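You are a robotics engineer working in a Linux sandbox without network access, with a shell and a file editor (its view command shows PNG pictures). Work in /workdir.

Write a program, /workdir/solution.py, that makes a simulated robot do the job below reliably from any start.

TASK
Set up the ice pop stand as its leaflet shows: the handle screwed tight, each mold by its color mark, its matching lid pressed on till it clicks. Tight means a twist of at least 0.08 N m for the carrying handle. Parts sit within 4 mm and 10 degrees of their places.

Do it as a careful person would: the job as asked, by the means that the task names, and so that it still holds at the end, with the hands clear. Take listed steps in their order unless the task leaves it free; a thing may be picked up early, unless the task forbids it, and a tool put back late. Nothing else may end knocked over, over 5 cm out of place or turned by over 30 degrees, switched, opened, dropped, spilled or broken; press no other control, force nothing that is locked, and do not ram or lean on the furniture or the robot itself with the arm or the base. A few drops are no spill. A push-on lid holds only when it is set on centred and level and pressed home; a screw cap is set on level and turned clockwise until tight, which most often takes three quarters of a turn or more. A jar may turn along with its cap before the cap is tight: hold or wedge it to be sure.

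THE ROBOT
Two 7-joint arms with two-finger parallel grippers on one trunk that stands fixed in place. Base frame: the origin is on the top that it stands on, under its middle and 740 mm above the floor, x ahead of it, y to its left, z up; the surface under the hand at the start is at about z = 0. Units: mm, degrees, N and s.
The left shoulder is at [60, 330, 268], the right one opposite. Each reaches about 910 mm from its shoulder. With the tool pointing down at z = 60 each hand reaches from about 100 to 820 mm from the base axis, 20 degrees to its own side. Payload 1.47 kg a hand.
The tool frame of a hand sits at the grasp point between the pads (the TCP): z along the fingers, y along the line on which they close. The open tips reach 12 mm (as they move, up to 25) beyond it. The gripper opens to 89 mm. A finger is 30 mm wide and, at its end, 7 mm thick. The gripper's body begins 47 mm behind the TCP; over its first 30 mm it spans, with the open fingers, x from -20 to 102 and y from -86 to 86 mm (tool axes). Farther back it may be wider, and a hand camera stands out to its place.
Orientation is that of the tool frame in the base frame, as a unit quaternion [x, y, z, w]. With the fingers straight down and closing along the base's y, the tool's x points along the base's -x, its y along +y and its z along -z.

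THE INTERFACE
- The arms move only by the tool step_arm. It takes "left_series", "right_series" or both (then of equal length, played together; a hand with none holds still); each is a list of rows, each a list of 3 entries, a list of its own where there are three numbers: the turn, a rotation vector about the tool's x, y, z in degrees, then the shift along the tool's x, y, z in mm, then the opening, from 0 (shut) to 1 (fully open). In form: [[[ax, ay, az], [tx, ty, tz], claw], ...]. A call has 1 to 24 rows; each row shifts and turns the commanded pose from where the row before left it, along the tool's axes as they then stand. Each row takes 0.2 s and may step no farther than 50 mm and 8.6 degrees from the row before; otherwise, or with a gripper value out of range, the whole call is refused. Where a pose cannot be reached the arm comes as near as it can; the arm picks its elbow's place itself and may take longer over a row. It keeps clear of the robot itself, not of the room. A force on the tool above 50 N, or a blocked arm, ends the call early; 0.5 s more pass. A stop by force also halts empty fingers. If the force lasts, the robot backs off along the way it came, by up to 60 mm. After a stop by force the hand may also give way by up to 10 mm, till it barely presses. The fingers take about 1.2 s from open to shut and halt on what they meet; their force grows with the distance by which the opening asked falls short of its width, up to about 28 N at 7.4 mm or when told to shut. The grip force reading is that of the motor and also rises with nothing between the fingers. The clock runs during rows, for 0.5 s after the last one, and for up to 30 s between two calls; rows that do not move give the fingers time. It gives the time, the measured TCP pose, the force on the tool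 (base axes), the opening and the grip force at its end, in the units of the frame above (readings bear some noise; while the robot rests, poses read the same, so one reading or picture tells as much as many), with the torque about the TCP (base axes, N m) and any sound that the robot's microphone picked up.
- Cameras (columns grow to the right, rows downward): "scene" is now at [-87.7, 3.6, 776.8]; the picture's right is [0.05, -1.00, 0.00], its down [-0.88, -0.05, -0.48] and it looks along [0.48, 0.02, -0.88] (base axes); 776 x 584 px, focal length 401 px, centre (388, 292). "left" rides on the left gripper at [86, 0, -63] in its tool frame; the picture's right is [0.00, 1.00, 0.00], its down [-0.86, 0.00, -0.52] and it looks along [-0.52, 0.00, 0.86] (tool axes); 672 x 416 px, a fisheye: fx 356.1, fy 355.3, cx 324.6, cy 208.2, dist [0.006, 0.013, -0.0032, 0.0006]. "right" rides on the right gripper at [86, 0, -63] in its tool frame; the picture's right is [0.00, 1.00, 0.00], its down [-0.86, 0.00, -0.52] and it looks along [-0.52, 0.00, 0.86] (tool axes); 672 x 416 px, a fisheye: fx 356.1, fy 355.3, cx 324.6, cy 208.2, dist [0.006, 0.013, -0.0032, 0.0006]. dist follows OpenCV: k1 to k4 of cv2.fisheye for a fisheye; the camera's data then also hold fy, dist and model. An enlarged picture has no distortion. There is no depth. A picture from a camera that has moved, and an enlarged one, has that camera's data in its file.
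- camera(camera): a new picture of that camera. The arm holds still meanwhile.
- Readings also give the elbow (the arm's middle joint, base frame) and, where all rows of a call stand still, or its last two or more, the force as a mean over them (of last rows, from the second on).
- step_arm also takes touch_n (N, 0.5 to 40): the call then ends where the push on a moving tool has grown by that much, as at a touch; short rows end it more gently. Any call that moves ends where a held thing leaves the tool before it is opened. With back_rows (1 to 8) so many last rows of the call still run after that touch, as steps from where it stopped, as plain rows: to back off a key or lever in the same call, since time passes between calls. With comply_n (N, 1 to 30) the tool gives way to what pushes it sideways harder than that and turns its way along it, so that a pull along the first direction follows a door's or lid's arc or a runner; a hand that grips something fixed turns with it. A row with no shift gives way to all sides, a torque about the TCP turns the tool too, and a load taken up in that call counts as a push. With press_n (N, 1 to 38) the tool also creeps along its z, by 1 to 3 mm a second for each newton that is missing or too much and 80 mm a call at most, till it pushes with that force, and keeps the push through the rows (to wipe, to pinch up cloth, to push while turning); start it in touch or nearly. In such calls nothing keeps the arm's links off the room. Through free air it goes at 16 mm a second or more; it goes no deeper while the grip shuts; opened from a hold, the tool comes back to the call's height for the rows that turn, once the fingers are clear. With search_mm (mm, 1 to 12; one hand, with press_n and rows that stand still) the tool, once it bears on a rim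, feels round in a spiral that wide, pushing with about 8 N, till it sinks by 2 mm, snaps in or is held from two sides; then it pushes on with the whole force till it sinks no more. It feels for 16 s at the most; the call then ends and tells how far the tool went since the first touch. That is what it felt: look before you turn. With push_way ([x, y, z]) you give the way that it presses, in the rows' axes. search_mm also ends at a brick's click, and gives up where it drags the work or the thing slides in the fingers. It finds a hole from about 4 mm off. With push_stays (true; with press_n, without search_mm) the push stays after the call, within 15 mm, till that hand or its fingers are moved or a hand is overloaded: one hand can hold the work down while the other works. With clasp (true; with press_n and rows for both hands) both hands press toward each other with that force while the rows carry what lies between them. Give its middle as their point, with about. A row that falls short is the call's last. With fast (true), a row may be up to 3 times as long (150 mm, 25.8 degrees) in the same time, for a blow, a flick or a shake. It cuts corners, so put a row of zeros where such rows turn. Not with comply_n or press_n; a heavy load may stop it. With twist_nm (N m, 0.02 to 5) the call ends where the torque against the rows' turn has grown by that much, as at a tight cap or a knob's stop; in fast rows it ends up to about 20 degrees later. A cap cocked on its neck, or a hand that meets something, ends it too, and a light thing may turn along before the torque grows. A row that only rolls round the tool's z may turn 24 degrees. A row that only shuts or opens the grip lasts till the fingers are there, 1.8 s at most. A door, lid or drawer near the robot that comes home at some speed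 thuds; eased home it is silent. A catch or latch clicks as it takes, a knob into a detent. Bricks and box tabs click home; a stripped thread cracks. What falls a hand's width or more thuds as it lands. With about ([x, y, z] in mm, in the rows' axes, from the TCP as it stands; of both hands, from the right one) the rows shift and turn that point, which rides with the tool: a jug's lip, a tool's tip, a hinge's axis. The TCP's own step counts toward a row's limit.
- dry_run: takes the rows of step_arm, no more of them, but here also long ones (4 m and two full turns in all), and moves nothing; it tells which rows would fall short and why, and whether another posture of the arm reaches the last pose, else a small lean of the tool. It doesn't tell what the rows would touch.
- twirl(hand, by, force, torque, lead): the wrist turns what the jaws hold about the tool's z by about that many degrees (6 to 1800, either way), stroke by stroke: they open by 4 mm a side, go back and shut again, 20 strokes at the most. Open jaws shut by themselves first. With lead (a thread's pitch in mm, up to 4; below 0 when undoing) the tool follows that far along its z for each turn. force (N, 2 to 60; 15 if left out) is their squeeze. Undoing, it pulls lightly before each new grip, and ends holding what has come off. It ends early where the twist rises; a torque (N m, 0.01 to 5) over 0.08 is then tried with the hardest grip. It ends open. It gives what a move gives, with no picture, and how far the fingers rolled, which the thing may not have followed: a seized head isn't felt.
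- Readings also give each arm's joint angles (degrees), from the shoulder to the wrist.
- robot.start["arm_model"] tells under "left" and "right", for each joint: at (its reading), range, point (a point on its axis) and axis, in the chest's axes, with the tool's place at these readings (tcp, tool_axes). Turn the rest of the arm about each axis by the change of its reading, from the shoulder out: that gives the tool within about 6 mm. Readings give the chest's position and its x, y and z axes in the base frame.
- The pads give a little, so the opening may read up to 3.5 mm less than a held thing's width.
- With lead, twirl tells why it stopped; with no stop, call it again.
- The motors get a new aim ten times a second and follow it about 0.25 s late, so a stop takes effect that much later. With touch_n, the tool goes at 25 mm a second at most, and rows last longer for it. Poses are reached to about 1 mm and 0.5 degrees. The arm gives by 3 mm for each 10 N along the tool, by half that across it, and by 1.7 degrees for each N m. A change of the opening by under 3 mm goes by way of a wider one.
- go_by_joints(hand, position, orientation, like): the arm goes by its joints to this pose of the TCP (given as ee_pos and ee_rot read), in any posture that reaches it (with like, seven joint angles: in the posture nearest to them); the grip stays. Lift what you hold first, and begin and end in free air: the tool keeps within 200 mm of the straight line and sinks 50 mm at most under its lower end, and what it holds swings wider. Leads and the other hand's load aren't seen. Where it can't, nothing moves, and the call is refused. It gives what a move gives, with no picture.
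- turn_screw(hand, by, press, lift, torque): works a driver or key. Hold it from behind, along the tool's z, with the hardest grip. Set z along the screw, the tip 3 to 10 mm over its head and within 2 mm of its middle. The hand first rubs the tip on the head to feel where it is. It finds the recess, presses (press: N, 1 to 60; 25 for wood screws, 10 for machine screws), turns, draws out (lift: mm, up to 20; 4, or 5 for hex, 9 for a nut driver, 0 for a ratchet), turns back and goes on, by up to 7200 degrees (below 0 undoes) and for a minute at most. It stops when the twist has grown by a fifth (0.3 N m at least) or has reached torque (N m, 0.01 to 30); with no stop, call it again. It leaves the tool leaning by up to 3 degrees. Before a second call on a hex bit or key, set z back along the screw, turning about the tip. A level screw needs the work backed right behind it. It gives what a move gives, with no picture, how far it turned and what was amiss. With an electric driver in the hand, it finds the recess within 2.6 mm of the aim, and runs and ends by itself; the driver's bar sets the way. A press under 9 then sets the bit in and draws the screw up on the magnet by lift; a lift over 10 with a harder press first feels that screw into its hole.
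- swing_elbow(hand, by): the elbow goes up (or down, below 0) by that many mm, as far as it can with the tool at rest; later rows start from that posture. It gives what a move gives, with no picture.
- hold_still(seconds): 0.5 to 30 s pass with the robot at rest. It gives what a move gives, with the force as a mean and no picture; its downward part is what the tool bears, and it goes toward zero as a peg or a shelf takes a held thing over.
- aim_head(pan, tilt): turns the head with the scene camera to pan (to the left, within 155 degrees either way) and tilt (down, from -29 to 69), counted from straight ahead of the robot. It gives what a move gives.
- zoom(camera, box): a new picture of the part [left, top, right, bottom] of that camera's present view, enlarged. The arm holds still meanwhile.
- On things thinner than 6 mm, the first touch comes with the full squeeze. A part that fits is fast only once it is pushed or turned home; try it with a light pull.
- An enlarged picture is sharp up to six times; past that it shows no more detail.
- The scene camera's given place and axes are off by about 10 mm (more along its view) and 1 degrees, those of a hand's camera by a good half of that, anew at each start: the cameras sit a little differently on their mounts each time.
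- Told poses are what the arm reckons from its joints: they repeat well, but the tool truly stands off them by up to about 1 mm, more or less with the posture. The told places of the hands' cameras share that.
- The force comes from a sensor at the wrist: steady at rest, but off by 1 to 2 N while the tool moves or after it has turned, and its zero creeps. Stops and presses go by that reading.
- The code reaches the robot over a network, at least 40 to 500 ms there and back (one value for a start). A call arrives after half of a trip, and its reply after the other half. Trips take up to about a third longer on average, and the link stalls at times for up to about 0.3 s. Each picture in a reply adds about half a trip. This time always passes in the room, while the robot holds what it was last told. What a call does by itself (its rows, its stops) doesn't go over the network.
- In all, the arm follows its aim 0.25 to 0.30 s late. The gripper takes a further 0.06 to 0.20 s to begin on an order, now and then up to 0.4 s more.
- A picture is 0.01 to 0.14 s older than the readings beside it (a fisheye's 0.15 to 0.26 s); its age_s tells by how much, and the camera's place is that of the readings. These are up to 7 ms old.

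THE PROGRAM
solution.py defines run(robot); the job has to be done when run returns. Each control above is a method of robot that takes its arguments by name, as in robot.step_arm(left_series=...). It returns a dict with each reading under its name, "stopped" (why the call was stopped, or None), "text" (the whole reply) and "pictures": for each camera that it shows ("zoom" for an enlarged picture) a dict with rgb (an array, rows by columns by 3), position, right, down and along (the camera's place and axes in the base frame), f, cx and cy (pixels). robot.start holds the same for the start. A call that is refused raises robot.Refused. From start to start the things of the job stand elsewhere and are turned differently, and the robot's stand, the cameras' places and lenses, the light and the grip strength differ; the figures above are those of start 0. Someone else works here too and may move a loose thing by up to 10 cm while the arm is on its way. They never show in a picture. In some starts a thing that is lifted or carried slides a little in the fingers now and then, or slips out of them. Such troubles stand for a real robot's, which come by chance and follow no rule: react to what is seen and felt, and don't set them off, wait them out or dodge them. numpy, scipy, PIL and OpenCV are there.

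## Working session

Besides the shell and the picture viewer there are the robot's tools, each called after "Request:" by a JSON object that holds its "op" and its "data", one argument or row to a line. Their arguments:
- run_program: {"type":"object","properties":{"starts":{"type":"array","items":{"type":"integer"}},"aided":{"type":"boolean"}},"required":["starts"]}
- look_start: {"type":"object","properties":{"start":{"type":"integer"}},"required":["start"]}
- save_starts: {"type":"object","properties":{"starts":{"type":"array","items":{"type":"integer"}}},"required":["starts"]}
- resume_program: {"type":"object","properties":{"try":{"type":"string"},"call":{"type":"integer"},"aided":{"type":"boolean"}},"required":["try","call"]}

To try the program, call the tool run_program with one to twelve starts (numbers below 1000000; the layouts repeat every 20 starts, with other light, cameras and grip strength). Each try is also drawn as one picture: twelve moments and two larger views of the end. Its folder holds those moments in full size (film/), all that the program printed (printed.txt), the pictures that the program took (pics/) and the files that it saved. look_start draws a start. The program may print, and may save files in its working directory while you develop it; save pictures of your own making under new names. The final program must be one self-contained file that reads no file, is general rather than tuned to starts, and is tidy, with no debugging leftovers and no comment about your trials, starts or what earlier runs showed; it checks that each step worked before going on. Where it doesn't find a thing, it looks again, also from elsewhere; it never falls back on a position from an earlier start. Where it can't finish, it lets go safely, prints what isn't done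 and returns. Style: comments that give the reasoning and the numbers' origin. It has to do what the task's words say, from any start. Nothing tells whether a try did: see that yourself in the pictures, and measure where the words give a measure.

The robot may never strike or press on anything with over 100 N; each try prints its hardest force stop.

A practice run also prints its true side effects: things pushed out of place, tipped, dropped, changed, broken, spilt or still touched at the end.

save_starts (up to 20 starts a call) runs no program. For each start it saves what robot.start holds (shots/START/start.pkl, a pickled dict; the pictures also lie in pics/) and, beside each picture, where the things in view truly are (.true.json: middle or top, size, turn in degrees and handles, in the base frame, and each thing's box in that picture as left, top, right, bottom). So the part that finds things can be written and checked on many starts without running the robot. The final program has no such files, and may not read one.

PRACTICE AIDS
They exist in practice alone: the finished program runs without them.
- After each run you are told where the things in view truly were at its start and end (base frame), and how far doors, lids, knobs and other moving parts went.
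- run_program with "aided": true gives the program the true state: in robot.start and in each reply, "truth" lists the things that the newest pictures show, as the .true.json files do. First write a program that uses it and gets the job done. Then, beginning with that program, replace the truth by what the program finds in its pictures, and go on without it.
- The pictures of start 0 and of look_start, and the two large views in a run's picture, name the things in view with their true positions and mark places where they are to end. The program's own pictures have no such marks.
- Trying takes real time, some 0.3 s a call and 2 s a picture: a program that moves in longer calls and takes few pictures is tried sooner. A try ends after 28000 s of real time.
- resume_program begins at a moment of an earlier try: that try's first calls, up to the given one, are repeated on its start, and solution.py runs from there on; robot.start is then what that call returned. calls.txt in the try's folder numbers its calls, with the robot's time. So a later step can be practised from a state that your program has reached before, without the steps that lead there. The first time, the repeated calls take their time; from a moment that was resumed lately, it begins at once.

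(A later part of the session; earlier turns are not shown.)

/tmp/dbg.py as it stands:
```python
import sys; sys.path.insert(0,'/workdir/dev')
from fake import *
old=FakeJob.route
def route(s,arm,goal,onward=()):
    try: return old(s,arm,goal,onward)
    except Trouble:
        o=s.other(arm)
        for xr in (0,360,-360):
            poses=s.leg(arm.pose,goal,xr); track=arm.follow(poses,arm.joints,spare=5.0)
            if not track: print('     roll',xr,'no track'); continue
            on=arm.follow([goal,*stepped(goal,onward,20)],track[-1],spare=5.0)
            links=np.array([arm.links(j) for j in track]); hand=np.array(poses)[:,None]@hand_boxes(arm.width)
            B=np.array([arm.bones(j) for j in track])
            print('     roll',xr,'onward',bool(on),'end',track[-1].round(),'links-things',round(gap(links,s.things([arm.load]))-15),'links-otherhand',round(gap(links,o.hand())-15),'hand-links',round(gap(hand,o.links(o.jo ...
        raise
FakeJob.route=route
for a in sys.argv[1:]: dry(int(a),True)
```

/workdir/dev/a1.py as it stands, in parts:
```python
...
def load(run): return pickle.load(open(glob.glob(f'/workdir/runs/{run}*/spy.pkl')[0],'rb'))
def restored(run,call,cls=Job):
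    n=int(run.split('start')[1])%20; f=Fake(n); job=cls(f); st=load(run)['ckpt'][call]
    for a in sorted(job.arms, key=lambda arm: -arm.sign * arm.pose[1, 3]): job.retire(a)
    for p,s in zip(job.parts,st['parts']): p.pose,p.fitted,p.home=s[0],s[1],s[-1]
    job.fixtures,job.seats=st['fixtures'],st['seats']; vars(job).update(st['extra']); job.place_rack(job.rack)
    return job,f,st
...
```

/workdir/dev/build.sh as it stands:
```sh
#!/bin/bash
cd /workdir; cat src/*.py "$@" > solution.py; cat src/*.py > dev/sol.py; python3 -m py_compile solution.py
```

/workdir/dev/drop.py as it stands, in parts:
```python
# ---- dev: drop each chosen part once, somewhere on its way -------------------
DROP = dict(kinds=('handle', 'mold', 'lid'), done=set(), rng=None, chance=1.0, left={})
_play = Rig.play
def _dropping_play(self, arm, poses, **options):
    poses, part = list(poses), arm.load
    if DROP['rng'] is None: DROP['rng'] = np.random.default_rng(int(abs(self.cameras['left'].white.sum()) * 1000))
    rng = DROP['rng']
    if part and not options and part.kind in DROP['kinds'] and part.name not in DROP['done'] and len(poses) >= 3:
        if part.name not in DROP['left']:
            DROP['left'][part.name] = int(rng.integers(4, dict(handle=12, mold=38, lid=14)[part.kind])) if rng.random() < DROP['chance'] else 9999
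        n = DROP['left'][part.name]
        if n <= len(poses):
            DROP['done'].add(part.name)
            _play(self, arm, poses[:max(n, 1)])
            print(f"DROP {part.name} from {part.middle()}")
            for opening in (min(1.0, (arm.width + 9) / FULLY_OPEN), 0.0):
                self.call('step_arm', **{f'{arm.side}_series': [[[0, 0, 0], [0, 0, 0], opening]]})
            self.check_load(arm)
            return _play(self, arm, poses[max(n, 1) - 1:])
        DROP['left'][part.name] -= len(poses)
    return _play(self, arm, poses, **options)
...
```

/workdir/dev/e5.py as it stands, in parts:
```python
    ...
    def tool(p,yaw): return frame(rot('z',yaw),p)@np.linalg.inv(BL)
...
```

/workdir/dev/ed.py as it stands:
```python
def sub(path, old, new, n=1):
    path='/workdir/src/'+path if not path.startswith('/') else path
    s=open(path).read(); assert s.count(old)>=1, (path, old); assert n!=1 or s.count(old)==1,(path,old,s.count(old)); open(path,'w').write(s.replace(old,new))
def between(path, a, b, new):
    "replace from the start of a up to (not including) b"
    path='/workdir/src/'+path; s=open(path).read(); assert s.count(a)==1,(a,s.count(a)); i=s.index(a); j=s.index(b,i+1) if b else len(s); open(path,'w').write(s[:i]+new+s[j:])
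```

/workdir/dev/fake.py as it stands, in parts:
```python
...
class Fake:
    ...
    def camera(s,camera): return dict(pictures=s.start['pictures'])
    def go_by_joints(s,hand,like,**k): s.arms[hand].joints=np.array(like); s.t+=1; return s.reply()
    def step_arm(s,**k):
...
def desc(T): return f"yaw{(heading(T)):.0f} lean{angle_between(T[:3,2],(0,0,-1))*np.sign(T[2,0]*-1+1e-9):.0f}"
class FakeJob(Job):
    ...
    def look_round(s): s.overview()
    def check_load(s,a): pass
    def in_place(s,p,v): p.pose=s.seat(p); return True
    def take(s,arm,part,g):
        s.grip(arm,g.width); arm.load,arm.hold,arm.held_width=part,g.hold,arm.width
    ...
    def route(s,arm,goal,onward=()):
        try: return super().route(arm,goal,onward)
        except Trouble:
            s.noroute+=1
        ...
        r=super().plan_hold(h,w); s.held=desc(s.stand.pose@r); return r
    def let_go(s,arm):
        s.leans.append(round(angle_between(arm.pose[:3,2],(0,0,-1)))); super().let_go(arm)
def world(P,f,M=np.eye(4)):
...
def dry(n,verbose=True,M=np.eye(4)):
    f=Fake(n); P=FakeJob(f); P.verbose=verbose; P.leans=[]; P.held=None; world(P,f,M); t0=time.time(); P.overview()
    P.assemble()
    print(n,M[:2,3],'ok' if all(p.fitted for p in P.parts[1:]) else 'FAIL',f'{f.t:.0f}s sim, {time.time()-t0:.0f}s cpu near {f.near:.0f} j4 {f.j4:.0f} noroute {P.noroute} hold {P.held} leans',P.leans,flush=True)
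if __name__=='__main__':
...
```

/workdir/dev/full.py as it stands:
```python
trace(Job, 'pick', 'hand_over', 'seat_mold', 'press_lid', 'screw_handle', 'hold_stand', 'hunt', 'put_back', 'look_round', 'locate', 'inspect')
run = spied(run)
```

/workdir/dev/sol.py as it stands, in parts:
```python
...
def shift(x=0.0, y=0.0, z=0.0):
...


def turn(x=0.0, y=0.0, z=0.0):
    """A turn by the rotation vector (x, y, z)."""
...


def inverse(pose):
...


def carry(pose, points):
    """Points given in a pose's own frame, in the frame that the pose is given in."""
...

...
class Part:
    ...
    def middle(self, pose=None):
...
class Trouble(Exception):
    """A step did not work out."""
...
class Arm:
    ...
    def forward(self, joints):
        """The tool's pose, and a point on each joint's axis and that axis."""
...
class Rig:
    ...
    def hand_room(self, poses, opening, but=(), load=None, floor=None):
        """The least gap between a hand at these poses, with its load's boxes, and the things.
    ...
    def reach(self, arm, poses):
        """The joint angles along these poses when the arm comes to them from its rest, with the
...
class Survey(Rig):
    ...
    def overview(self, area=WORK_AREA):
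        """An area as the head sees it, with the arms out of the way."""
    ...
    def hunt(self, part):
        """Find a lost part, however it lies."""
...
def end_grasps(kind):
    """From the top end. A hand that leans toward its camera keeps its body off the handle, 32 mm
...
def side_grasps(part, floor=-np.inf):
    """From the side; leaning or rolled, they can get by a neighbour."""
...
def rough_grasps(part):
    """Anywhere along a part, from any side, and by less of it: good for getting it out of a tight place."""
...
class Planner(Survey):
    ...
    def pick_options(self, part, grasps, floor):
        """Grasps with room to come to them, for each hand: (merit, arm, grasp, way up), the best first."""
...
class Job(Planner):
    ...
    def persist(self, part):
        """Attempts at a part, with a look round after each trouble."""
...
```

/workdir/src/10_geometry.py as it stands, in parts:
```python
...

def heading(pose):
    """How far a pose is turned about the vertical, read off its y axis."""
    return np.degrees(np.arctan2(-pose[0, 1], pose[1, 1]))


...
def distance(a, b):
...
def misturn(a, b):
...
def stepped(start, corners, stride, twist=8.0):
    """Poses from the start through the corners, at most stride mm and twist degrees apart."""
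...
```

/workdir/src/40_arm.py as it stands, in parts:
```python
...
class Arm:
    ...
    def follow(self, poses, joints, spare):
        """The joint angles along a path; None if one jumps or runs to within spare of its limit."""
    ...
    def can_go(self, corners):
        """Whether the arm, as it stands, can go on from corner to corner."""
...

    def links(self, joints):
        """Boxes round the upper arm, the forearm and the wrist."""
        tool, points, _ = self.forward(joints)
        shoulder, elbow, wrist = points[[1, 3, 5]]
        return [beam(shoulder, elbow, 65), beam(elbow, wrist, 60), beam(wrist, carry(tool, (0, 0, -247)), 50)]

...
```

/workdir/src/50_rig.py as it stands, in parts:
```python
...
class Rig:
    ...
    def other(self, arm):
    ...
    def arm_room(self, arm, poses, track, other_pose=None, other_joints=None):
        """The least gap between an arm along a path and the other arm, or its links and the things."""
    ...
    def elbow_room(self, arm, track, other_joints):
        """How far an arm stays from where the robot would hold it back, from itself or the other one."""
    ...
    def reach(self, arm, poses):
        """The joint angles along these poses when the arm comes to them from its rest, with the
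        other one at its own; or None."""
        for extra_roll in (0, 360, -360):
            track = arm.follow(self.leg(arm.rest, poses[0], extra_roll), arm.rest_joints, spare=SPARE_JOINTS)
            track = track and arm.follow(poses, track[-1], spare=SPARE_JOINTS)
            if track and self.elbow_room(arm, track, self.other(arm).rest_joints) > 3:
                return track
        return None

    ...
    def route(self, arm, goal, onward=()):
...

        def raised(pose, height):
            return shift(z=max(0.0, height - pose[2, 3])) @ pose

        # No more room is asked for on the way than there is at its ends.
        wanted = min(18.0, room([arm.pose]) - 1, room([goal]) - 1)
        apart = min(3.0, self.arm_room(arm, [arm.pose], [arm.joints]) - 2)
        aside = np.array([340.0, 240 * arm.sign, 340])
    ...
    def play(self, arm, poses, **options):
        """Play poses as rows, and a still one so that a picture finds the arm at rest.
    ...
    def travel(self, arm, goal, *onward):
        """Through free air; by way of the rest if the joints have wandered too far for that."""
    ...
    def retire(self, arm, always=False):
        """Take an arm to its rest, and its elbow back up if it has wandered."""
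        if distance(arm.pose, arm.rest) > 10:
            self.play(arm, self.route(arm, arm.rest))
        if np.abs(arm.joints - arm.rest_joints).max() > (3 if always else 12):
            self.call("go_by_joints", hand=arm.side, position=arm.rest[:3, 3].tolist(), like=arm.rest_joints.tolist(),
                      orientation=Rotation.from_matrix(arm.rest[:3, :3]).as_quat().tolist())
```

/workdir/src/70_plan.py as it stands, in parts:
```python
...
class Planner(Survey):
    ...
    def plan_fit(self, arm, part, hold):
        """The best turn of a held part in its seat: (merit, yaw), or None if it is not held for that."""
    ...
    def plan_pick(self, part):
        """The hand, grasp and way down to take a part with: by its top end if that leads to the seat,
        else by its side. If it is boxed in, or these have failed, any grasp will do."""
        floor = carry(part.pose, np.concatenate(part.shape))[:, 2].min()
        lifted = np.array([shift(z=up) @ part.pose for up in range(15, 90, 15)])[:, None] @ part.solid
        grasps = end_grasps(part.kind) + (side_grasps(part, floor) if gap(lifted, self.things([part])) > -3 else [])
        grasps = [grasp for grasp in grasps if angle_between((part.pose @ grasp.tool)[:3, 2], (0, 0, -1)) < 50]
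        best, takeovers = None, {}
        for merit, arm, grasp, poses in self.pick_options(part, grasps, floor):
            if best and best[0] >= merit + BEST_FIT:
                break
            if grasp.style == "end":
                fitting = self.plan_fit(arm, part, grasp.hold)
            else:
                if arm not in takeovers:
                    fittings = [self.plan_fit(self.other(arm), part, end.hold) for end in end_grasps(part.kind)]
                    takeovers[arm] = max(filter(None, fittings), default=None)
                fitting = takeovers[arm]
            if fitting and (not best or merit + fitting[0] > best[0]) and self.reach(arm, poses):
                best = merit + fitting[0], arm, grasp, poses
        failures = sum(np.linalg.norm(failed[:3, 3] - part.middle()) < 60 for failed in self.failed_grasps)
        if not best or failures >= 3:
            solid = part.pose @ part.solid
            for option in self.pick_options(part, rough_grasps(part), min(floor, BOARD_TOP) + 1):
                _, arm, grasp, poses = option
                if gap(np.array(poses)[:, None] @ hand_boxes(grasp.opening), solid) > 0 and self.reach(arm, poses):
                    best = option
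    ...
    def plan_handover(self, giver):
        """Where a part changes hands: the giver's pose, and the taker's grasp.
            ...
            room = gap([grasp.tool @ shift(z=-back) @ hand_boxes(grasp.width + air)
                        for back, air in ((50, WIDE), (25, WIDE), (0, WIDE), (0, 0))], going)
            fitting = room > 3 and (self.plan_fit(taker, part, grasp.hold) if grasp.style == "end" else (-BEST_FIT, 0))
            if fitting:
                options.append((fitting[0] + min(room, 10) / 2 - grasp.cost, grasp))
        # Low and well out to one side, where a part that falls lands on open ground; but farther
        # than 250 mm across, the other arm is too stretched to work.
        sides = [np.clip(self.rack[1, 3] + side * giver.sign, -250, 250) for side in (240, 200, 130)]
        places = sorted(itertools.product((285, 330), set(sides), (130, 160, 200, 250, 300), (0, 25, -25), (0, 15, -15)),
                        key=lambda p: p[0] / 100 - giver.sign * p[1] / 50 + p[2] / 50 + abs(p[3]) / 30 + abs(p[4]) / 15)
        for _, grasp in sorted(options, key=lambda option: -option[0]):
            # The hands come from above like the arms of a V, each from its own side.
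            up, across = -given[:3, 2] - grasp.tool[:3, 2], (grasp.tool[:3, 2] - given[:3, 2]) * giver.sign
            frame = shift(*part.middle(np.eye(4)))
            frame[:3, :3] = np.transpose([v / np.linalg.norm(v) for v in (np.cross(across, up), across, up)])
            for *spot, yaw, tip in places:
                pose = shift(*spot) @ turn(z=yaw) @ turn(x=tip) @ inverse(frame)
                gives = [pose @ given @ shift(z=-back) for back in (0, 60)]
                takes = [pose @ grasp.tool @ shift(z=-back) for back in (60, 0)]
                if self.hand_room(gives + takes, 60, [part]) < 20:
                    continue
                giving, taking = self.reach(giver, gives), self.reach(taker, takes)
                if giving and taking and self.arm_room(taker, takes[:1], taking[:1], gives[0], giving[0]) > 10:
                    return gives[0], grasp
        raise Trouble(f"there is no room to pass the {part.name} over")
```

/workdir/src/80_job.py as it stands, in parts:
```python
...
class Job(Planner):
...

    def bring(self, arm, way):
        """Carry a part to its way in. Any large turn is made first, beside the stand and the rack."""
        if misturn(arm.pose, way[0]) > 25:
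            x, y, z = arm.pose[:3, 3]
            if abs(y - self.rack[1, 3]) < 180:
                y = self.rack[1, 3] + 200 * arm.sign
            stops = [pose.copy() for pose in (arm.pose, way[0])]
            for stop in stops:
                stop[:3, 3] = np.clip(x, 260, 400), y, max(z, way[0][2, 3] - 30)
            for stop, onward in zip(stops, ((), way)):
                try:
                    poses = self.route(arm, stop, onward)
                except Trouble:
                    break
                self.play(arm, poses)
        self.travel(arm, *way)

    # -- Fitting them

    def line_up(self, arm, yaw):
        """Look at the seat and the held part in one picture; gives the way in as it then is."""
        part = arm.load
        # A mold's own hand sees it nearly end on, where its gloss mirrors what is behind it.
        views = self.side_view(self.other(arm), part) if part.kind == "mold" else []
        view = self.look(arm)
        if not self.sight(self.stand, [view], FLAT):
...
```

```bash
cd /workdir/dev && cat > /tmp/dbg2.py <<'E'
import sys; sys.path.insert(0,'/workdir/dev')
from fake import *
f=Fake(0); P=FakeJob(f); world(P,f); P.overview()
L,R=P.arms; part=P.molds['purple']
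g=[x for x in side_grasps(part) if x.cost==0][0]; e=end_grasps('mold')[0]
given=g.tool; giver,taker=L,R
for e in (end_grasps('mold')[0],end_grasps('mold')[12]):
  print('end grasp', e.tool[:3,0].round(2), e.tool[:3,2].round(2))
  up, across = -given[:3, 2] - e.tool[:3, 2], (e.tool[:3, 2] - given[:3, 2]) * giver.sign
  frame = shift(*part.middle(np.eye(4))); frame[:3, :3] = np.transpose([v / np.linalg.norm(v) for v in (np.cross(across, up), across, up)])
  for x,y,z,yaw,tip in [(320,210,200,0,0),(320,210,130,0,0),(285,210,200,0,0),(285,240,130,0,0),(285,240,130,25,0),(285,240,130,-25,0),(330,240,130,0,0),(330,240,160,0,0),(330,240,160,0,15),(330,240,160,0,-15),(330,200,160,25,0),(360,220,160,0,0)]:
    pose=shift(x,y,z)@turn(z=yaw)@turn(x=tip)@inverse(frame)
    takes=[pose@e.tool@shift(z=-b) for b in (60,0)]; gives=[pose@given@shift(z=-b) for b in (0,60)]
    t=P.reach(taker,takes); gv=P.reach(giver,gives)
    print((x,y,z,yaw,tip),'room',round(P.hand_room(gives+takes,60,[part])),'taker',t and t[-1].round(), t and taker.forward(t[-1])[1][3].round(),'giver',gv and giver.forward(gv[0])[1][3].round())
E
python3 /tmp/dbg2.py; grep -m3 -A3 step_arm ../runs/019_start104/calls.txt | cut -c1-250
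```

```text
end grasp [-0.97  0.   -0.26] [ 0.26  0.   -0.97]
(320, 210, 200, 0, 0) room 40 taker None None giver [-54. 360. 541.]
(320, 210, 130, 0, 0) room 19 taker [  2.  22.  63. 125.  99.   7.  49.] [ 188. -278.  531.] giver [ 10. 360. 560.]
(285, 210, 200, 0, 0) room 40 taker [-26. -18.  85. 131.  98.  36.  76.] [   6. -246.  548.] giver [-102.  360.  516.]
(285, 240, 130, 0, 0) room 35 taker None None giver [-29. 364. 550.]
(285, 240, 130, 25, 0) room 5 taker [ 12.  25.  49. 119.  61.  30.  68.] [ 205. -259.  518.] giver None
(285, 240, 130, -25, 0) room 40 taker [-30. -57.  98. 128. 126.  33. 101.] [-128. -159.  422.] giver [ 71. 347. 565.]
(330, 240, 130, 0, 0) room 9 taker [  8.  28.  61. 119.  92.   2.  54.] [ 214. -263.  514.] giver [ 30. 356. 563.]
(330, 240, 160, 0, 0) room 21 taker [  3.  24.  65. 122.  79.   4.  70.] [ 198. -274.  526.] giver [ -1. 357. 558.]
(330, 240, 160, 0, 15) room 9 taker [  9.  19.  50. 124. 121.  27.  28.] [ 181. -271.  533.] giver [-48. 354. 545.]
(330, 240, 160, 0, -15) room 40 taker [-64. -25. 119. 115.  73.  39.  99.] [  37. -179.  524.] giver [ 75. 357. 564.]
(330, 200, 160, 25, 0) room 21 taker [  7.  19.  44. 118.  59.  41.  68.] [ 185. -277.  533.] giver None
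(360, 220, 160, 0, 0) room 21 taker [  3.  21.  60. 122.  78.  11.  70.] [ 186. -279.  533.] giver [ 30. 352. 563.]
end grasp [ 0.97 -0.   -0.26] [-0.26  0.   -0.97]
(320, 210, 200, 0, 0) room 40 taker [ 22.   3.  39. 126.  42.  24. -65.] [ 102. -278.  558.] giver [-85. 356. 527.]
(320, 210, 130, 0, 0) room 40 taker [ 28.  12.  36. 128.  51.  13. -76.] [ 138. -255.  545.] giver [-40. 361. 547.]
(285, 210, 200, 0, 0) room 40 taker [ 22.  -0.  43. 130.  45.  22. -64.] [  81. -284.  561.] giver [-129.  357.  496.]
(285, 240, 130, 0, 0) room 40 taker [ 29.  15.  40. 128.  41.   8. -64.] [ 143. -245.  541.] giver None
(285, 240, 130, 25, 0) room 38 taker [ 29.  20.  32. 116.  41.  32. -90.] [ 169. -237.  529.] giver None
(285, 240, 130, -25, 0) room 40 taker None None giver [ -1. 352. 559.]
(330, 240, 130, 0, 0) room 40 taker [ 28.  18.  36. 123.  39.  12. -67.] [ 161. -241.  534.] giver [-24. 356. 552.]
(330, 240, 160, 0, 0) room 40 taker [ 26.  14.  37. 122.  36.  16. -62.] [ 148. -252.  542.] giver [-48. 354. 545.]
(330, 240, 160, 0, 15) room 40 taker [  34.   14.   29.  123.   95.   18. -119.] [ 141. -246.  542.] giver [-70. 348. 535.]
(330, 240, 160, 0, -15) room 40 taker [ 23.  20.  42. 110.  -4.  35. -27.] [ 174. -245.  529.] giver [ -1. 357. 558.]
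(330, 200, 160, 25, 0) room 40 taker [ 25.  15.  28. 115.  42.  41. -93.] [ 159. -257.  539.] giver None
(360, 220, 160, 0, 0) room 40 taker [ 25.  14.  34. 121.  40.  19. -69.] [ 149. -256.  542.] giver [-12. 351. 556.]
3 2.8 s step_arm
4 3.7 s step_arm
5 8.1 s step_arm
6 9.8 s go_by_joints
7 14.2 s step_arm
8 14.5 s zoom
```

```bash
cd /workdir/dev && cat > /tmp/e.py <<'E'
from ed import *
between('70_plan.py','        places = sorted(itertools','        for _, grasp in sorted(options','''        places = sorted(itertools.product((330, 290), set(sides), (150, 200, 250, 300), (0, 25, -25), (0, 15, -15)),
                        key=lambda p: -p[0] / 100 - giver.sign * p[1] / 50 + p[2] / 50 + abs(p[3]) / 10 + abs(p[4]) / 12)
''')
sub('50_rig.py','''            if track and self.elbow_room(arm, track, self.other(arm).rest_joints) > 3:
                return track
''','''            # An elbow that has swung in toward the head's pole leaves the arm no good way on.
            if (track and self.elbow_room(arm, track, self.other(arm).rest_joints) > 3
                    and arm.sign * arm.forward(track[-1])[1][3, 1] > 220):
                return track
''')
E
PYTHONPATH=. python3 /tmp/e.py && bash build.sh dev/spy.py dev/full.py && (python3 fake.py 0 1 2 3 4 5 6 7 8 9 > /tmp/f1.txt & python3 fake.py 10 11 12 13 14 15 16 17 18 19 > /tmp/f2.txt; wait; cat /tmp/f1.txt /tmp/f2.txt | cut -c1-130)
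```

```text
0 [0. 0.] ok 551s sim, 20s cpu near 171 j4 169 noroute 0 hold yaw76 lean-55 leans [15, 15, 15, 15, 15, 15, 12, 12, 12, 12, 12, 12]
1 [0. 0.] ok 554s sim, 22s cpu near 186 j4 168 noroute 1 hold yaw57 lean-55 leans [15, 15, 15, 15, 15, 15, 12, 12, 12, 12, 12, 12]
2 [0. 0.] ok 549s sim, 21s cpu near 228 j4 169 noroute 0 hold yaw90 lean-55 leans [15, 15, 15, 15, 15, 15, 12, 12, 12, 12, 12, 12]
3 [0. 0.] ok 584s sim, 22s cpu near 197 j4 170 noroute 1 hold yaw70 lean-45 leans [15, 15, 15, 15, 15, 15, 12, 12, 12, 12, 12, 12]
4 [0. 0.] ok 571s sim, 21s cpu near 212 j4 170 noroute 1 hold yaw92 lean-55 leans [15, 15, 15, 15, 15, 15, 12, 12, 12, 12, 12, 12]
5 [0. 0.] ok 560s sim, 20s cpu near 178 j4 169 noroute 0 hold yaw60 lean-45 leans [15, 15, 15, 15, 15, 15, 12, 12, 12, 12, 12, 12]
6 [0. 0.] ok 559s sim, 19s cpu near 175 j4 170 noroute 0 hold yaw90 lean-55 leans [15, 15, 15, 15, 15, 15, 12, 12, 12, 12, 12, 12]
Trouble: the green mold was boxed in, and has been laid on free ground.
10 [0. 0.] ok 566s sim, 16s cpu near 187 j4 169 noroute 1 hold yaw90 lean-55 leans [15, 15, 15, 15, 15, 15, 12, 12, 12, 12, 12, 12
11 [0. 0.] ok 554s sim, 18s cpu near 171 j4 168 noroute 0 hold yaw90 lean-55 leans [15, 15, 15, 15, 15, 15, 12, 12, 12, 12, 12, 12
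12 [0. 0.] ok 561s sim, 22s cpu near 178 j4 169 noroute 0 hold yaw60 lean-45 leans [15, 15, 15, 15, 15, 15, 12, 12, 12, 12, 12, 12
13 [0. 0.] ok 566s sim, 22s cpu near 174 j4 170 noroute 0 hold yaw90 lean-55 leans [15, 15, 15, 15, 15, 15, 12, 12, 12, 12, 12, 12
  no side view of black mold
14 [0. 0.] ok 568s sim, 21s cpu near 183 j4 168 noroute 0 hold yaw74 lean-50 leans [15, 15, 15, 15, 15, 15, 12, 12, 12, 12, 12, 12
  no side view of purple mold
Trouble: the black mold was boxed in, and has been laid on free ground.Traceback (most recent call last):
  File "/workdir/dev/fake.py", line 71, in <module>
    n,*d=map(int,a.split(',')); dry(n,len(sys.argv)<3,shift(*d))
                                ~~~^^^^^^^^^^^^^^^^^^^^^^^^^^^^^
  File "/workdir/dev/fake.py", line 67, in dry
    P.assemble()
    ~~~~~~~~~~^^
  File "/workdir/dev/sol.py", line 1925, in assemble
    self.persist(part)
    ~~~~~~~~~~~~^^^^^^
  File "/workdir/dev/sol.py", line 1909, in persist
    self.fit(part)
    ~~~~~~~~^^^^^^
  File "/workdir/dev/sol.py", line 1876, in fit
    self.hunt(part)
    ~~~~~~~~~^^^^^^
  File "/workdir/dev/sol.py", line 1322, in hunt
    for view, area, before in self.lookouts(part):
                              ~~~~~~~~~~~~~^^^^^^
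  File "/workdir/dev/sol.py", line 1314, in lookouts
    yield self.overview(area), area, self.first_looks[area]
                                     ~~~~~~~~~~~~~~~~^^^^^^
KeyError: ((90.0, 600.0), (-440.0, 440.0))
Traceback (most recent call last):
  File "/workdir/dev/fake.py", line 71, in <module>
    n,*d=map(int,a.split(',')); dry(n,len(sys.argv)<3,shift(*d))
                                ~~~^^^^^^^^^^^^^^^^^^^^^^^^^^^^^
  File "/workdir/dev/fake.py", line 67, in dry
    P.assemble()
    ~~~~~~~~~~^^
  File "/workdir/dev/sol.py", line 1925, in assemble
    self.persist(part)
    ~~~~~~~~~~~~^^^^^^
  File "/workdir/dev/sol.py", line 1909, in persist
    self.fit(part)
    ~~~~~~~~^^^^^^
  File "/workdir/dev/sol.py", line 1876, in fit
    self.hunt(part)
    ~~~~~~~~~^^^^^^
  File "/workdir/dev/sol.py", line 1322, in hunt
    for view, area, before in self.lookouts(part):
                              ~~~~~~~~~~~~~^^^^^^
  File "/workdir/dev/sol.py", line 1314, in lookouts
    yield self.overview(area), area, self.first_looks[area]
                                     ~~~~~~~~~~~~~~~~^^^^^^
KeyError: ((90.0, 600.0), (-440.0, 440.0))
```

```bash
cd /workdir/dev && cat > /tmp/e.py <<'E'
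from ed import *
sub('50_rig.py','''            # An elbow that has swung in toward the head's pole leaves the arm no good way on.
            if (track and self.elbow_room(arm, track, self.other(arm).rest_joints) > 3
                    and arm.sign * arm.forward(track[-1])[1][3, 1] > 220):
                return track
''','''            if track and self.elbow_room(arm, track, self.other(arm).rest_joints) > 3:
                return track
''')
sub('70_plan.py','''                if giving and taking and self.arm_room(taker, takes[:1], taking[:1], gives[0], giving[0]) > 10:
''','''                # An elbow that has swung in toward the head's pole leaves the arm no good way on.
                if (giving and taking and taker.sign * taker.forward(taking[-1])[1][3, 1] > 220
                        and self.arm_room(taker, takes[:1], taking[:1], gives[0], giving[0]) > 10):
''')
sub('70_plan.py','''        floor = carry(part.pose, np.concatenate(part.shape))[:, 2].min()
        lifted =''','''        takeovers = {arm: max(filter(None, (self.plan_fit(self.other(arm), part, end.hold)
                                            for end in end_grasps(part.kind))), default=None) for arm in self.arms}
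        if not any(takeovers.values()):
            raise Trouble(f"there is no room to fit the {part.name}")
        floor = carry(part.pose, np.concatenate(part.shape))[:, 2].min()
        lifted =''')
sub('70_plan.py','best, takeovers = None, {}','best = None')
between('70_plan.py','            if grasp.style == "end":\n                fitting = self.plan_fit(arm','            if fitting and (not best','''            fitting = self.plan_fit(arm, part, grasp.hold) if grasp.style == "end" else takeovers[arm]
''')
sub('/workdir/dev/fake.py',"    def check_load(s,a): pass\n","    def check_load(s,a): pass\n    def hunt(s,p): p.pose=p.home\n")
E
PYTHONPATH=. python3 /tmp/e.py && bash build.sh dev/spy.py dev/full.py && (python3 fake.py 0 1 3 4 7 8 9 > /tmp/f1.txt & python3 fake.py 10 14 15 16 17 18 19 > /tmp/f2.txt; wait; cat /tmp/f1.txt /tmp/f2.txt | cut -c1-130)
```

```text
0 [0. 0.] ok 572s sim, 29s cpu near 171 j4 169 noroute 0 hold yaw76 lean-55 leans [15, 15, 15, 15, 15, 15, 12, 12, 12, 12, 12, 12]
10 [0. 0.] ok 563s sim, 29s cpu near 187 j4 170 noroute 1 hold yaw90 lean-55 leans [15, 15, 15, 15, 15, 15, 12, 12, 12, 12, 12, 12
14 [0. 0.] ok 580s sim, 31s cpu near 183 j4 168 noroute 0 hold yaw74 lean-50 leans [15, 15, 15, 15, 15, 15, 12, 12, 12, 12, 12, 12
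  no side view of purple mold
15 [0. 0.] ok 575s sim, 43s cpu near 191 j4 173 noroute 0 hold yaw70 lean-45 leans [15, 15, 15, 15, 15, 15, 12, 12, 12, 12, 12, 12
16 [0. 0.] ok 573s sim, 31s cpu near 260 j4 171 noroute 0 hold yaw89 lean-55 leans [15, 15, 15, 15, 15, 15, 12, 12, 12, 12, 12, 12
17 [0. 0.] ok 550s sim, 25s cpu near 261 j4 170 noroute 0 hold yaw86 lean-55 leans [15, 15, 15, 15, 15, 15, 12, 12, 12, 12, 12, 12
18 [0. 0.] ok 557s sim, 34s cpu near 174 j4 169 noroute 0 hold yaw90 lean-55 leans [15, 15, 15, 15, 15, 15, 12, 12, 12, 12, 12, 12
19 [0. 0.] ok 573s sim, 27s cpu near 188 j4 169 noroute 1 hold yaw90 lean-55 leans [15, 15, 15, 15, 15, 15, 12, 12, 12, 12, 12, 12Traceback (most recent call last):
  File "/workdir/dev/sol.py", line 895, in travel
    poses = self.route(arm, goal, onward)
  File "/workdir/dev/fake.py", line 45, in route
    try: return super().route(arm,goal,onward)
                ~~~~~~~~~~~~~^^^^^^^^^^^^^^^^^
  File "/workdir/dev/sol.py", line 841, in route
    raise Trouble(f"the {arm.side} arm has no clear way")
sol.Trouble: the left arm has no clear way

During handling of the above exception, another exception occurred:

Traceback (most recent call last):
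  File "/workdir/dev/sol.py", line 1887, in fit
    self.bring(arm, self.way_in(part, arm.hold, yaw))
    ~~~~~~~~~~^^^^^^^^^^^^^^^^^^^^^^^^^^^^^^^^^^^^^^^
  File "/workdir/dev/sol.py", line 1742, in bring
    self.travel(arm, *way)
    ~~~~~~~~~~~^^^^^^^^^^^
  File "/workdir/dev/sol.py", line 897, in travel
    self.retire(arm, always=True)
    ~~~~~~~~~~~^^^^^^^^^^^^^^^^^^
  File "/workdir/dev/sol.py", line 908, in retire
    self.play(arm, self.route(arm, arm.rest))
                   ~~~~~~~~~~^^^^^^^^^^^^^^^
  File "/workdir/dev/fake.py", line 45, in route
    try: return super().route(arm,goal,onward)
                ~~~~~~~~~~~~~^^^^^^^^^^^^^^^^^
  File "/workdir/dev/sol.py", line 841, in route
    raise Trouble(f"the {arm.side} arm has no clear way")
sol.Trouble: the left arm has no clear way

During handling of the above exception, another exception occurred:

Traceback (most recent call last):
  File "/workdir/dev/fake.py", line 72, in <module>
    n,*d=map(int,a.split(',')); dry(n,len(sys.argv)<3,shift(*d))
                                ~~~^^^^^^^^^^^^^^^^^^^^^^^^^^^^^
  File "/workdir/dev/fake.py", line 68, in dry
    P.assemble()
    ~~~~~~~~~~^^
  File "/workdir/dev/sol.py", line 1923, in assemble
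    self.persist(part)
    ~~~~~~~~~~~~^^^^^^
  File "/workdir/dev/sol.py", line 1907, in persist
    self.fit(part)
    ~~~~~~~~^^^^^^
  File "/workdir/dev/sol.py", line 1891, in fit
    self.back_out(arm, part, 90)
    ~~~~~~~~~~~~~^^^^^^^^^^^^^^^
  File "/workdir/dev/sol.py", line 1764, in back_out
    self.move(arm, shift(z=30) @ arm.pose, shift(*(6 * self.outward(part) + (0, 0, up))) @ arm.pose)
    ~~~~~~~~~^^^^^^^^^^^^^^^^^^^^^^^^^^^^^^^^^^^^^^^^^^^^^^^^^^^^^^^^^^^^^^^^^^^^^^^^^^^^^^^^^^^^^^^
  File "/workdir/dev/sol.py", line 880, in move
    self.play(arm, stepped(arm.pose, corners, 20))
    ~~~~~~~~~^^^^^^^^^^^^^^^^^^^^^^^^^^^^^^^^^^^^^
  File "/workdir/dev/sol.py", line 860, in play
    reply = self.call("step_arm", **{f"{arm.side}_series": rows}, **options)
  File "/workdir/dev/sol.py", line 732, in call
    reply = getattr(self.robot, control)(**arguments)
  File "/workdir/dev/fake.py", line 22, in step_arm
    s.near=min(s.near,cdist(*[b.bones(b.joints).reshape(-1,3) for b in s.arms.values()]).min()); s.j4=max(s.j4,a.joints[3])
                              ~~~~~~~^^^^^^^^^^
  File "/workdir/dev/sol.py", line 700, in bones
    tool, points, _ = self.forward(joints)
                      ~~~~~~~~~~~~^^^^^^^^
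  File "/workdir/dev/sol.py", line 655, in forward
    angles = np.radians(joints - self.zero)[:, None, None]
                        ~~~~~~~^~~~~~~~~~~
TypeError: unsupported operand type(s) for -: 'NoneType' and 'float'
```

```bash
cd /workdir/dev && python3 /tmp/dbg.py 1 2>&1 | grep -vE "^ +(File|~|\^|self|return|try|raise|poses|n,|P\.|reply|s\.near|tool|angles|for )" | tail -22 | cut -c1-230
```

```text
pink mold side right [ 334. -256.   38.] yaw0 lean-1 cost 0.0
pink mold end left [ 290. -197.  175.] yaw-90 lean68 cost 0.2
  no route left [ 290. -197.  175.] yaw-3 lean15 [ 60.  60.  42.  43. 130. -84.  86.] -> [159. -51. 194.] yaw-3 lean15 [  33.  -21.   47.  140.    1.   51. -105.]
     roll 0 onward True end [ 46.  19.  49. 109. 147. -63. 107.] links-things 25 links-otherhand 25 hand-links 25 apart 175 col 395 hand 6 elbow [166.  75. 379.]
     roll 360 no track
     roll -360 no track
  no route left [ 290. -197.  175.] yaw-3 lean15 [ 60.  60.  42.  43. 130. -84.  86.] -> [400. 420. 320.] yaw135 lean0 [-15. -25.   0. 126.   0.  79. -60.]
     roll 0 no track
     roll 360 no track
     roll -360 no track
Traceback (most recent call last):
sol.Trouble: the left arm has no clear way

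During handling of the above exception, another exception occurred:

Traceback (most recent call last):
sol.Trouble: the left arm has no clear way

During handling of the above exception, another exception occurred:

Traceback (most recent call last):
TypeError: unsupported operand type(s) for -: 'NoneType' and 'float'
```

```bash
cd /workdir/dev && cat > /tmp/e.py <<'E'
from ed import *
sub('40_arm.py','''    def links(self, joints):''','''    def at_ease(self, joints):
        """Whether a posture leaves good ways on: the wrist bent its usual way, since it can flip over
        where it is straight, and the elbow not swung in toward the head's pole."""
        return joints[5] > 18 and self.sign * self.forward(joints)[1][3, 1] > 210

    def links(self, joints):''')
sub('70_plan.py','''                # An elbow that has swung in toward the head's pole leaves the arm no good way on.
                if (giving and taking and taker.sign * taker.forward(taking[-1])[1][3, 1] > 220
''','''                if (giving and taking and all(map(taker.at_ease, taking))
''')
between('80_job.py','    def bring(self','    # -- Fitting them','''    def bring(self, arm, way):
        """Carry a part to its way in. Any large turn is made first, beside the stand and the rack."""
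        x, y, z = arm.pose[:3, 3]
        if abs(y - self.rack[1, 3]) < 130:
            y = self.rack[1, 3] + 200 * arm.sign
        stops = [pose.copy() for pose in (arm.pose, way[0])]
        for stop in stops:
            stop[:3, 3] = np.clip(x, 260, 400), y, max(z, way[0][2, 3] - 30)
        for stop, onward in zip(stops, ((), way)) if misturn(*stops) > 25 else ():
            try:
                poses = self.route(arm, stop, onward)
            except Trouble:
                break
            if distance(arm.pose, stop) > 10 or misturn(arm.pose, stop) > 10:
                if arm.at_ease(arm.follow(poses, arm.joints, spare=0.0)[-1]):
                    self.play(arm, poses)
        self.travel(arm, *way)

''')
sub('50_rig.py','''        if distance(arm.pose, arm.rest) > 10:
            self.play(arm, self.route(arm, arm.rest))
''','''        if distance(arm.pose, arm.rest) > 10:
            try:
                poses = self.route(arm, arm.rest)
            except Trouble:     # too wound up for a straight way: up over everything, then by the joints
                clear = [shift(0, side * arm.sign) @ raised(arm.pose, z) for z in (330, 270) for side in (0, 100)]
                clear = [pose for pose in clear if arm.can_go([pose])]
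                if not clear:
                    raise
                poses = stepped(arm.pose, clear[:1], 20)
            self.play(arm, poses)
''')
sub('50_rig.py','''        def raised(pose, height):
            return shift(z=max(0.0, height - pose[2, 3])) @ pose

''','')
sub('10_geometry.py','''def heading(pose):''','''def raised(pose, height):
    """The pose moved straight up to a height, if it is lower."""
    return shift(z=max(0.0, height - pose[2, 3])) @ pose


def heading(pose):''')
sub('/workdir/dev/fake.py',"def go_by_joints(s,hand,like,**k): s.arms[hand].joints=np.array(like); s.t+=1","def go_by_joints(s,hand,like,**k): a=s.arms[hand]; s.jumps=getattr(s,'jumps',0)+(distance(a.pose,a.rest)>10); a.joints=np.array(like); a.pose=a.rest; s.t+=1")
sub('/workdir/dev/fake.py',"noroute {P.noroute} hold {P.held} leans'","noroute {P.noroute} jumps {getattr(f,\"jumps\",0)} hz {P.hz} leans'")
sub('/workdir/dev/fake.py',"P.leans=[];","P.leans=[]; P.hz=[];")
sub('/workdir/dev/fake.py',"    def let_go(s,arm):","    def plan_handover(s,g):\n        r=super().plan_handover(g); s.hz.append(int(g.load.middle(r[0]@g.hold)[2]/10+.5)); return r\n    def let_go(s,arm):")
sub('/workdir/dev/fake.py',"leans',P.leans","leans',P.leans[:6]")
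E
PYTHONPATH=. python3 /tmp/e.py && bash build.sh dev/spy.py dev/full.py && (python3 fake.py 0 1 2 3 4 5 6 7 8 9 > /tmp/f1.txt 2>&1 & python3 fake.py 10 11 12 13 14 15 16 17 18 19 > /tmp/f2.txt 2>&1; wait; cat /tmp/f1.txt /tmp/f2.txt | cut -c1-130)
```

```text
0 [0. 0.] ok 570s sim, 28s cpu near 199 j4 169 noroute 0 jumps 0 hz [20, 15, 20, 20, 15, 20] leans [15, 15, 15, 15, 15, 15]
1 [0. 0.] ok 538s sim, 33s cpu near 200 j4 169 noroute 0 jumps 0 hz [15, 15, 15, 15, 15, 15] leans [15, 15, 15, 15, 15, 15]
2 [0. 0.] ok 539s sim, 32s cpu near 228 j4 170 noroute 2 jumps 0 hz [25, 20, 20, 25, 20, 25] leans [15, 15, 15, 15, 15, 15]
3 [0. 0.] ok 577s sim, 34s cpu near 235 j4 172 noroute 1 jumps 0 hz [20, 20, 20, 20, 15, 20] leans [15, 15, 15, 15, 15, 15]
4 [0. 0.] ok 553s sim, 32s cpu near 212 j4 170 noroute 0 jumps 0 hz [20, 20, 20, 20, 20, 20] leans [15, 15, 15, 15, 15, 15]
5 [0. 0.] ok 567s sim, 31s cpu near 196 j4 171 noroute 0 jumps 0 hz [20, 15, 20, 20, 20, 20] leans [15, 15, 15, 15, 15, 15]
6 [0. 0.] ok 552s sim, 34s cpu near 209 j4 170 noroute 0 jumps 0 hz [20, 20, 20, 20, 20, 20] leans [15, 15, 15, 15, 15, 15]
  no side view of green mold
7 [0. 0.] ok 576s sim, 41s cpu near 170 j4 171 noroute 0 jumps 0 hz [20, 25, 20, 20, 15, 15] leans [15, 15, 15, 8, 15, 3]
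8 [0. 0.] ok 536s sim, 32s cpu near 210 j4 170 noroute 0 jumps 0 hz [20, 20, 20, 20, 20, 20] leans [15, 15, 15, 15, 15, 15]
9 [0. 0.] ok 575s sim, 27s cpu near 201 j4 172 noroute 1 jumps 0 hz [20, 15, 20, 20, 20, 20] leans [15, 15, 15, 15, 15, 15]
10 [0. 0.] ok 542s sim, 32s cpu near 194 j4 170 noroute 0 jumps 0 hz [20, 20, 20, 25, 20, 20] leans [15, 15, 15, 15, 15, 15]
11 [0. 0.] ok 540s sim, 33s cpu near 209 j4 170 noroute 0 jumps 0 hz [20, 20, 20, 20, 20, 20] leans [15, 15, 15, 15, 15, 15]
12 [0. 0.] ok 564s sim, 29s cpu near 196 j4 170 noroute 0 jumps 0 hz [20, 15, 20, 20, 20, 20] leans [15, 15, 15, 15, 15, 15]
13 [0. 0.] ok 562s sim, 33s cpu near 215 j4 169 noroute 0 jumps 0 hz [20, 20, 20, 20, 20, 20] leans [15, 15, 15, 15, 15, 15]
14 [0. 0.] ok 568s sim, 31s cpu near 210 j4 168 noroute 0 jumps 0 hz [15, 15, 15, 15, 15, 15] leans [15, 15, 15, 15, 15, 15]
  no side view of purple mold
15 [0. 0.] ok 555s sim, 32s cpu near 188 j4 173 noroute 0 jumps 0 hz [20, 15, 20, 20, 20, 20] leans [15, 15, 15, 15, 15, 15]
16 [0. 0.] ok 555s sim, 29s cpu near 216 j4 171 noroute 1 jumps 0 hz [20, 20, 20, 20, 20, 20] leans [15, 15, 15, 15, 15, 15]
17 [0. 0.] ok 533s sim, 36s cpu near 212 j4 169 noroute 1 jumps 0 hz [20, 20, 20, 20, 20, 20] leans [15, 15, 15, 15, 15, 15]
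18 [0. 0.] ok 554s sim, 36s cpu near 209 j4 169 noroute 0 jumps 0 hz [20, 20, 20, 20, 20, 20] leans [15, 15, 15, 15, 15, 15]
19 [0. 0.] ok 548s sim, 28s cpu near 209 j4 168 noroute 0 jumps 0 hz [20, 20, 20, 20, 20, 20] leans [15, 15, 15, 15, 15, 15]
```

```bash
cd /workdir/dev && cat > r1.py <<'E'
from a1 import *
job,f,st=restored('019_start108',277,FakeJob); job.verbose=True; job.hz=[]; job.leans=[]
part=job.molds['green']; print(part.pose.round(2), job.stand.pose[:3,3], job.rack[:3,3])
t0=time.time(); g=rough_grasps(part); print(len(g),time.time()-t0)
o=job.pick_options(part,g,11); print(len(o),time.time()-t0)
for m,a,gr,poses in o[:6]: print(round(m,1),a.side,poses[-1][:3,3],poses[-1][:3,2],poses[-1][:3,1],round(gr.width),round(gr.cost,1))
wo=FakeJob.ways_out
def ways(s,a):
    r=wo(s,a); print('ways',[(c[0]-a.pose)[:3,3].round().tolist() for c in r[:5]]); return r
FakeJob.ways_out=ways
pr=FakeJob.plan_rest
def rest(s,a):
    t0=time.time(); r=pr(s,a); print('rest',(r[-1]@a.hold).round(2),desc(r[-1]),time.time()-t0); return r
FakeJob.plan_rest=rest
job.persist(part); print(part.fitted,time.time()-t0)
E
python3 r1.py
```

```text
[[ -0.87  -0.26  -0.42 357.81]
 [ -0.49   0.29   0.82 120.9 ]
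 [ -0.09   0.92  -0.38  15.34]
 [  0.     0.     0.     1.  ]] [293.09   5.86  37.35] [442.7    8.07  79.92]
1944 1.4596810340881348
4 8.11319899559021
-3.4 left [350.11 148.21  45.71] [ 0.11 -0.81 -0.57] [-0.9  -0.33  0.29] 22 11.9
-6.4 left [345.41 145.06  45.24] [ 0.28 -0.75 -0.61] [-0.9  -0.42  0.1 ] 25 10.3
-9.3 right [350.11 148.21  45.71] [ 0.11 -0.81 -0.57] [-0.9  -0.33  0.29] 22 11.9
-12.2 right [345.41 145.06  45.24] [ 0.28 -0.75 -0.61] [-0.9  -0.42  0.1 ] 25 10.3
green mold rough left [350. 148.  46.] yaw110 lean-55 cost 11.9
ways [[-15.0, 0.0, 2.0], [-2.0, 12.0, 11.0], [0.0, 0.0, 2.0], [-4.0, 33.0, 25.0], [0.0, 15.0, 2.0]]
rest [[  1.     0.    -0.   267.7 ]
 [ -0.     0.05  -1.   190.61]
 [ -0.     1.     0.05  32.77]
 [  0.     0.     0.     1.  ]] yaw-89 lean-36 0.13017559051513672
Trouble: the green mold was boxed in, and has been laid on free ground.
green mold side left [268. 242.  43.] yaw-90 lean-12 cost 3.5
green mold end right [341. 219. 238.] yaw5 lean38 cost 1.2
True 22.716231107711792
```

```bash
cd /workdir && sed -i "s/chance=1.0, left={})/chance=0.65, left={})\nATTEMPTS = 6/; s/if rng.random() < DROP\['chance'\] else 9999/if rng.random() < DROP['chance'] or part.kind == 'handle' else 9999/; s/dict(handle=12, mold=38, lid=14)/dict(handle=14, mold=45, lid=16)/" dev/drop.py
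bash dev/build.sh dev/spy.py dev/drop.py dev/full.py
```

```text
(no output)
```

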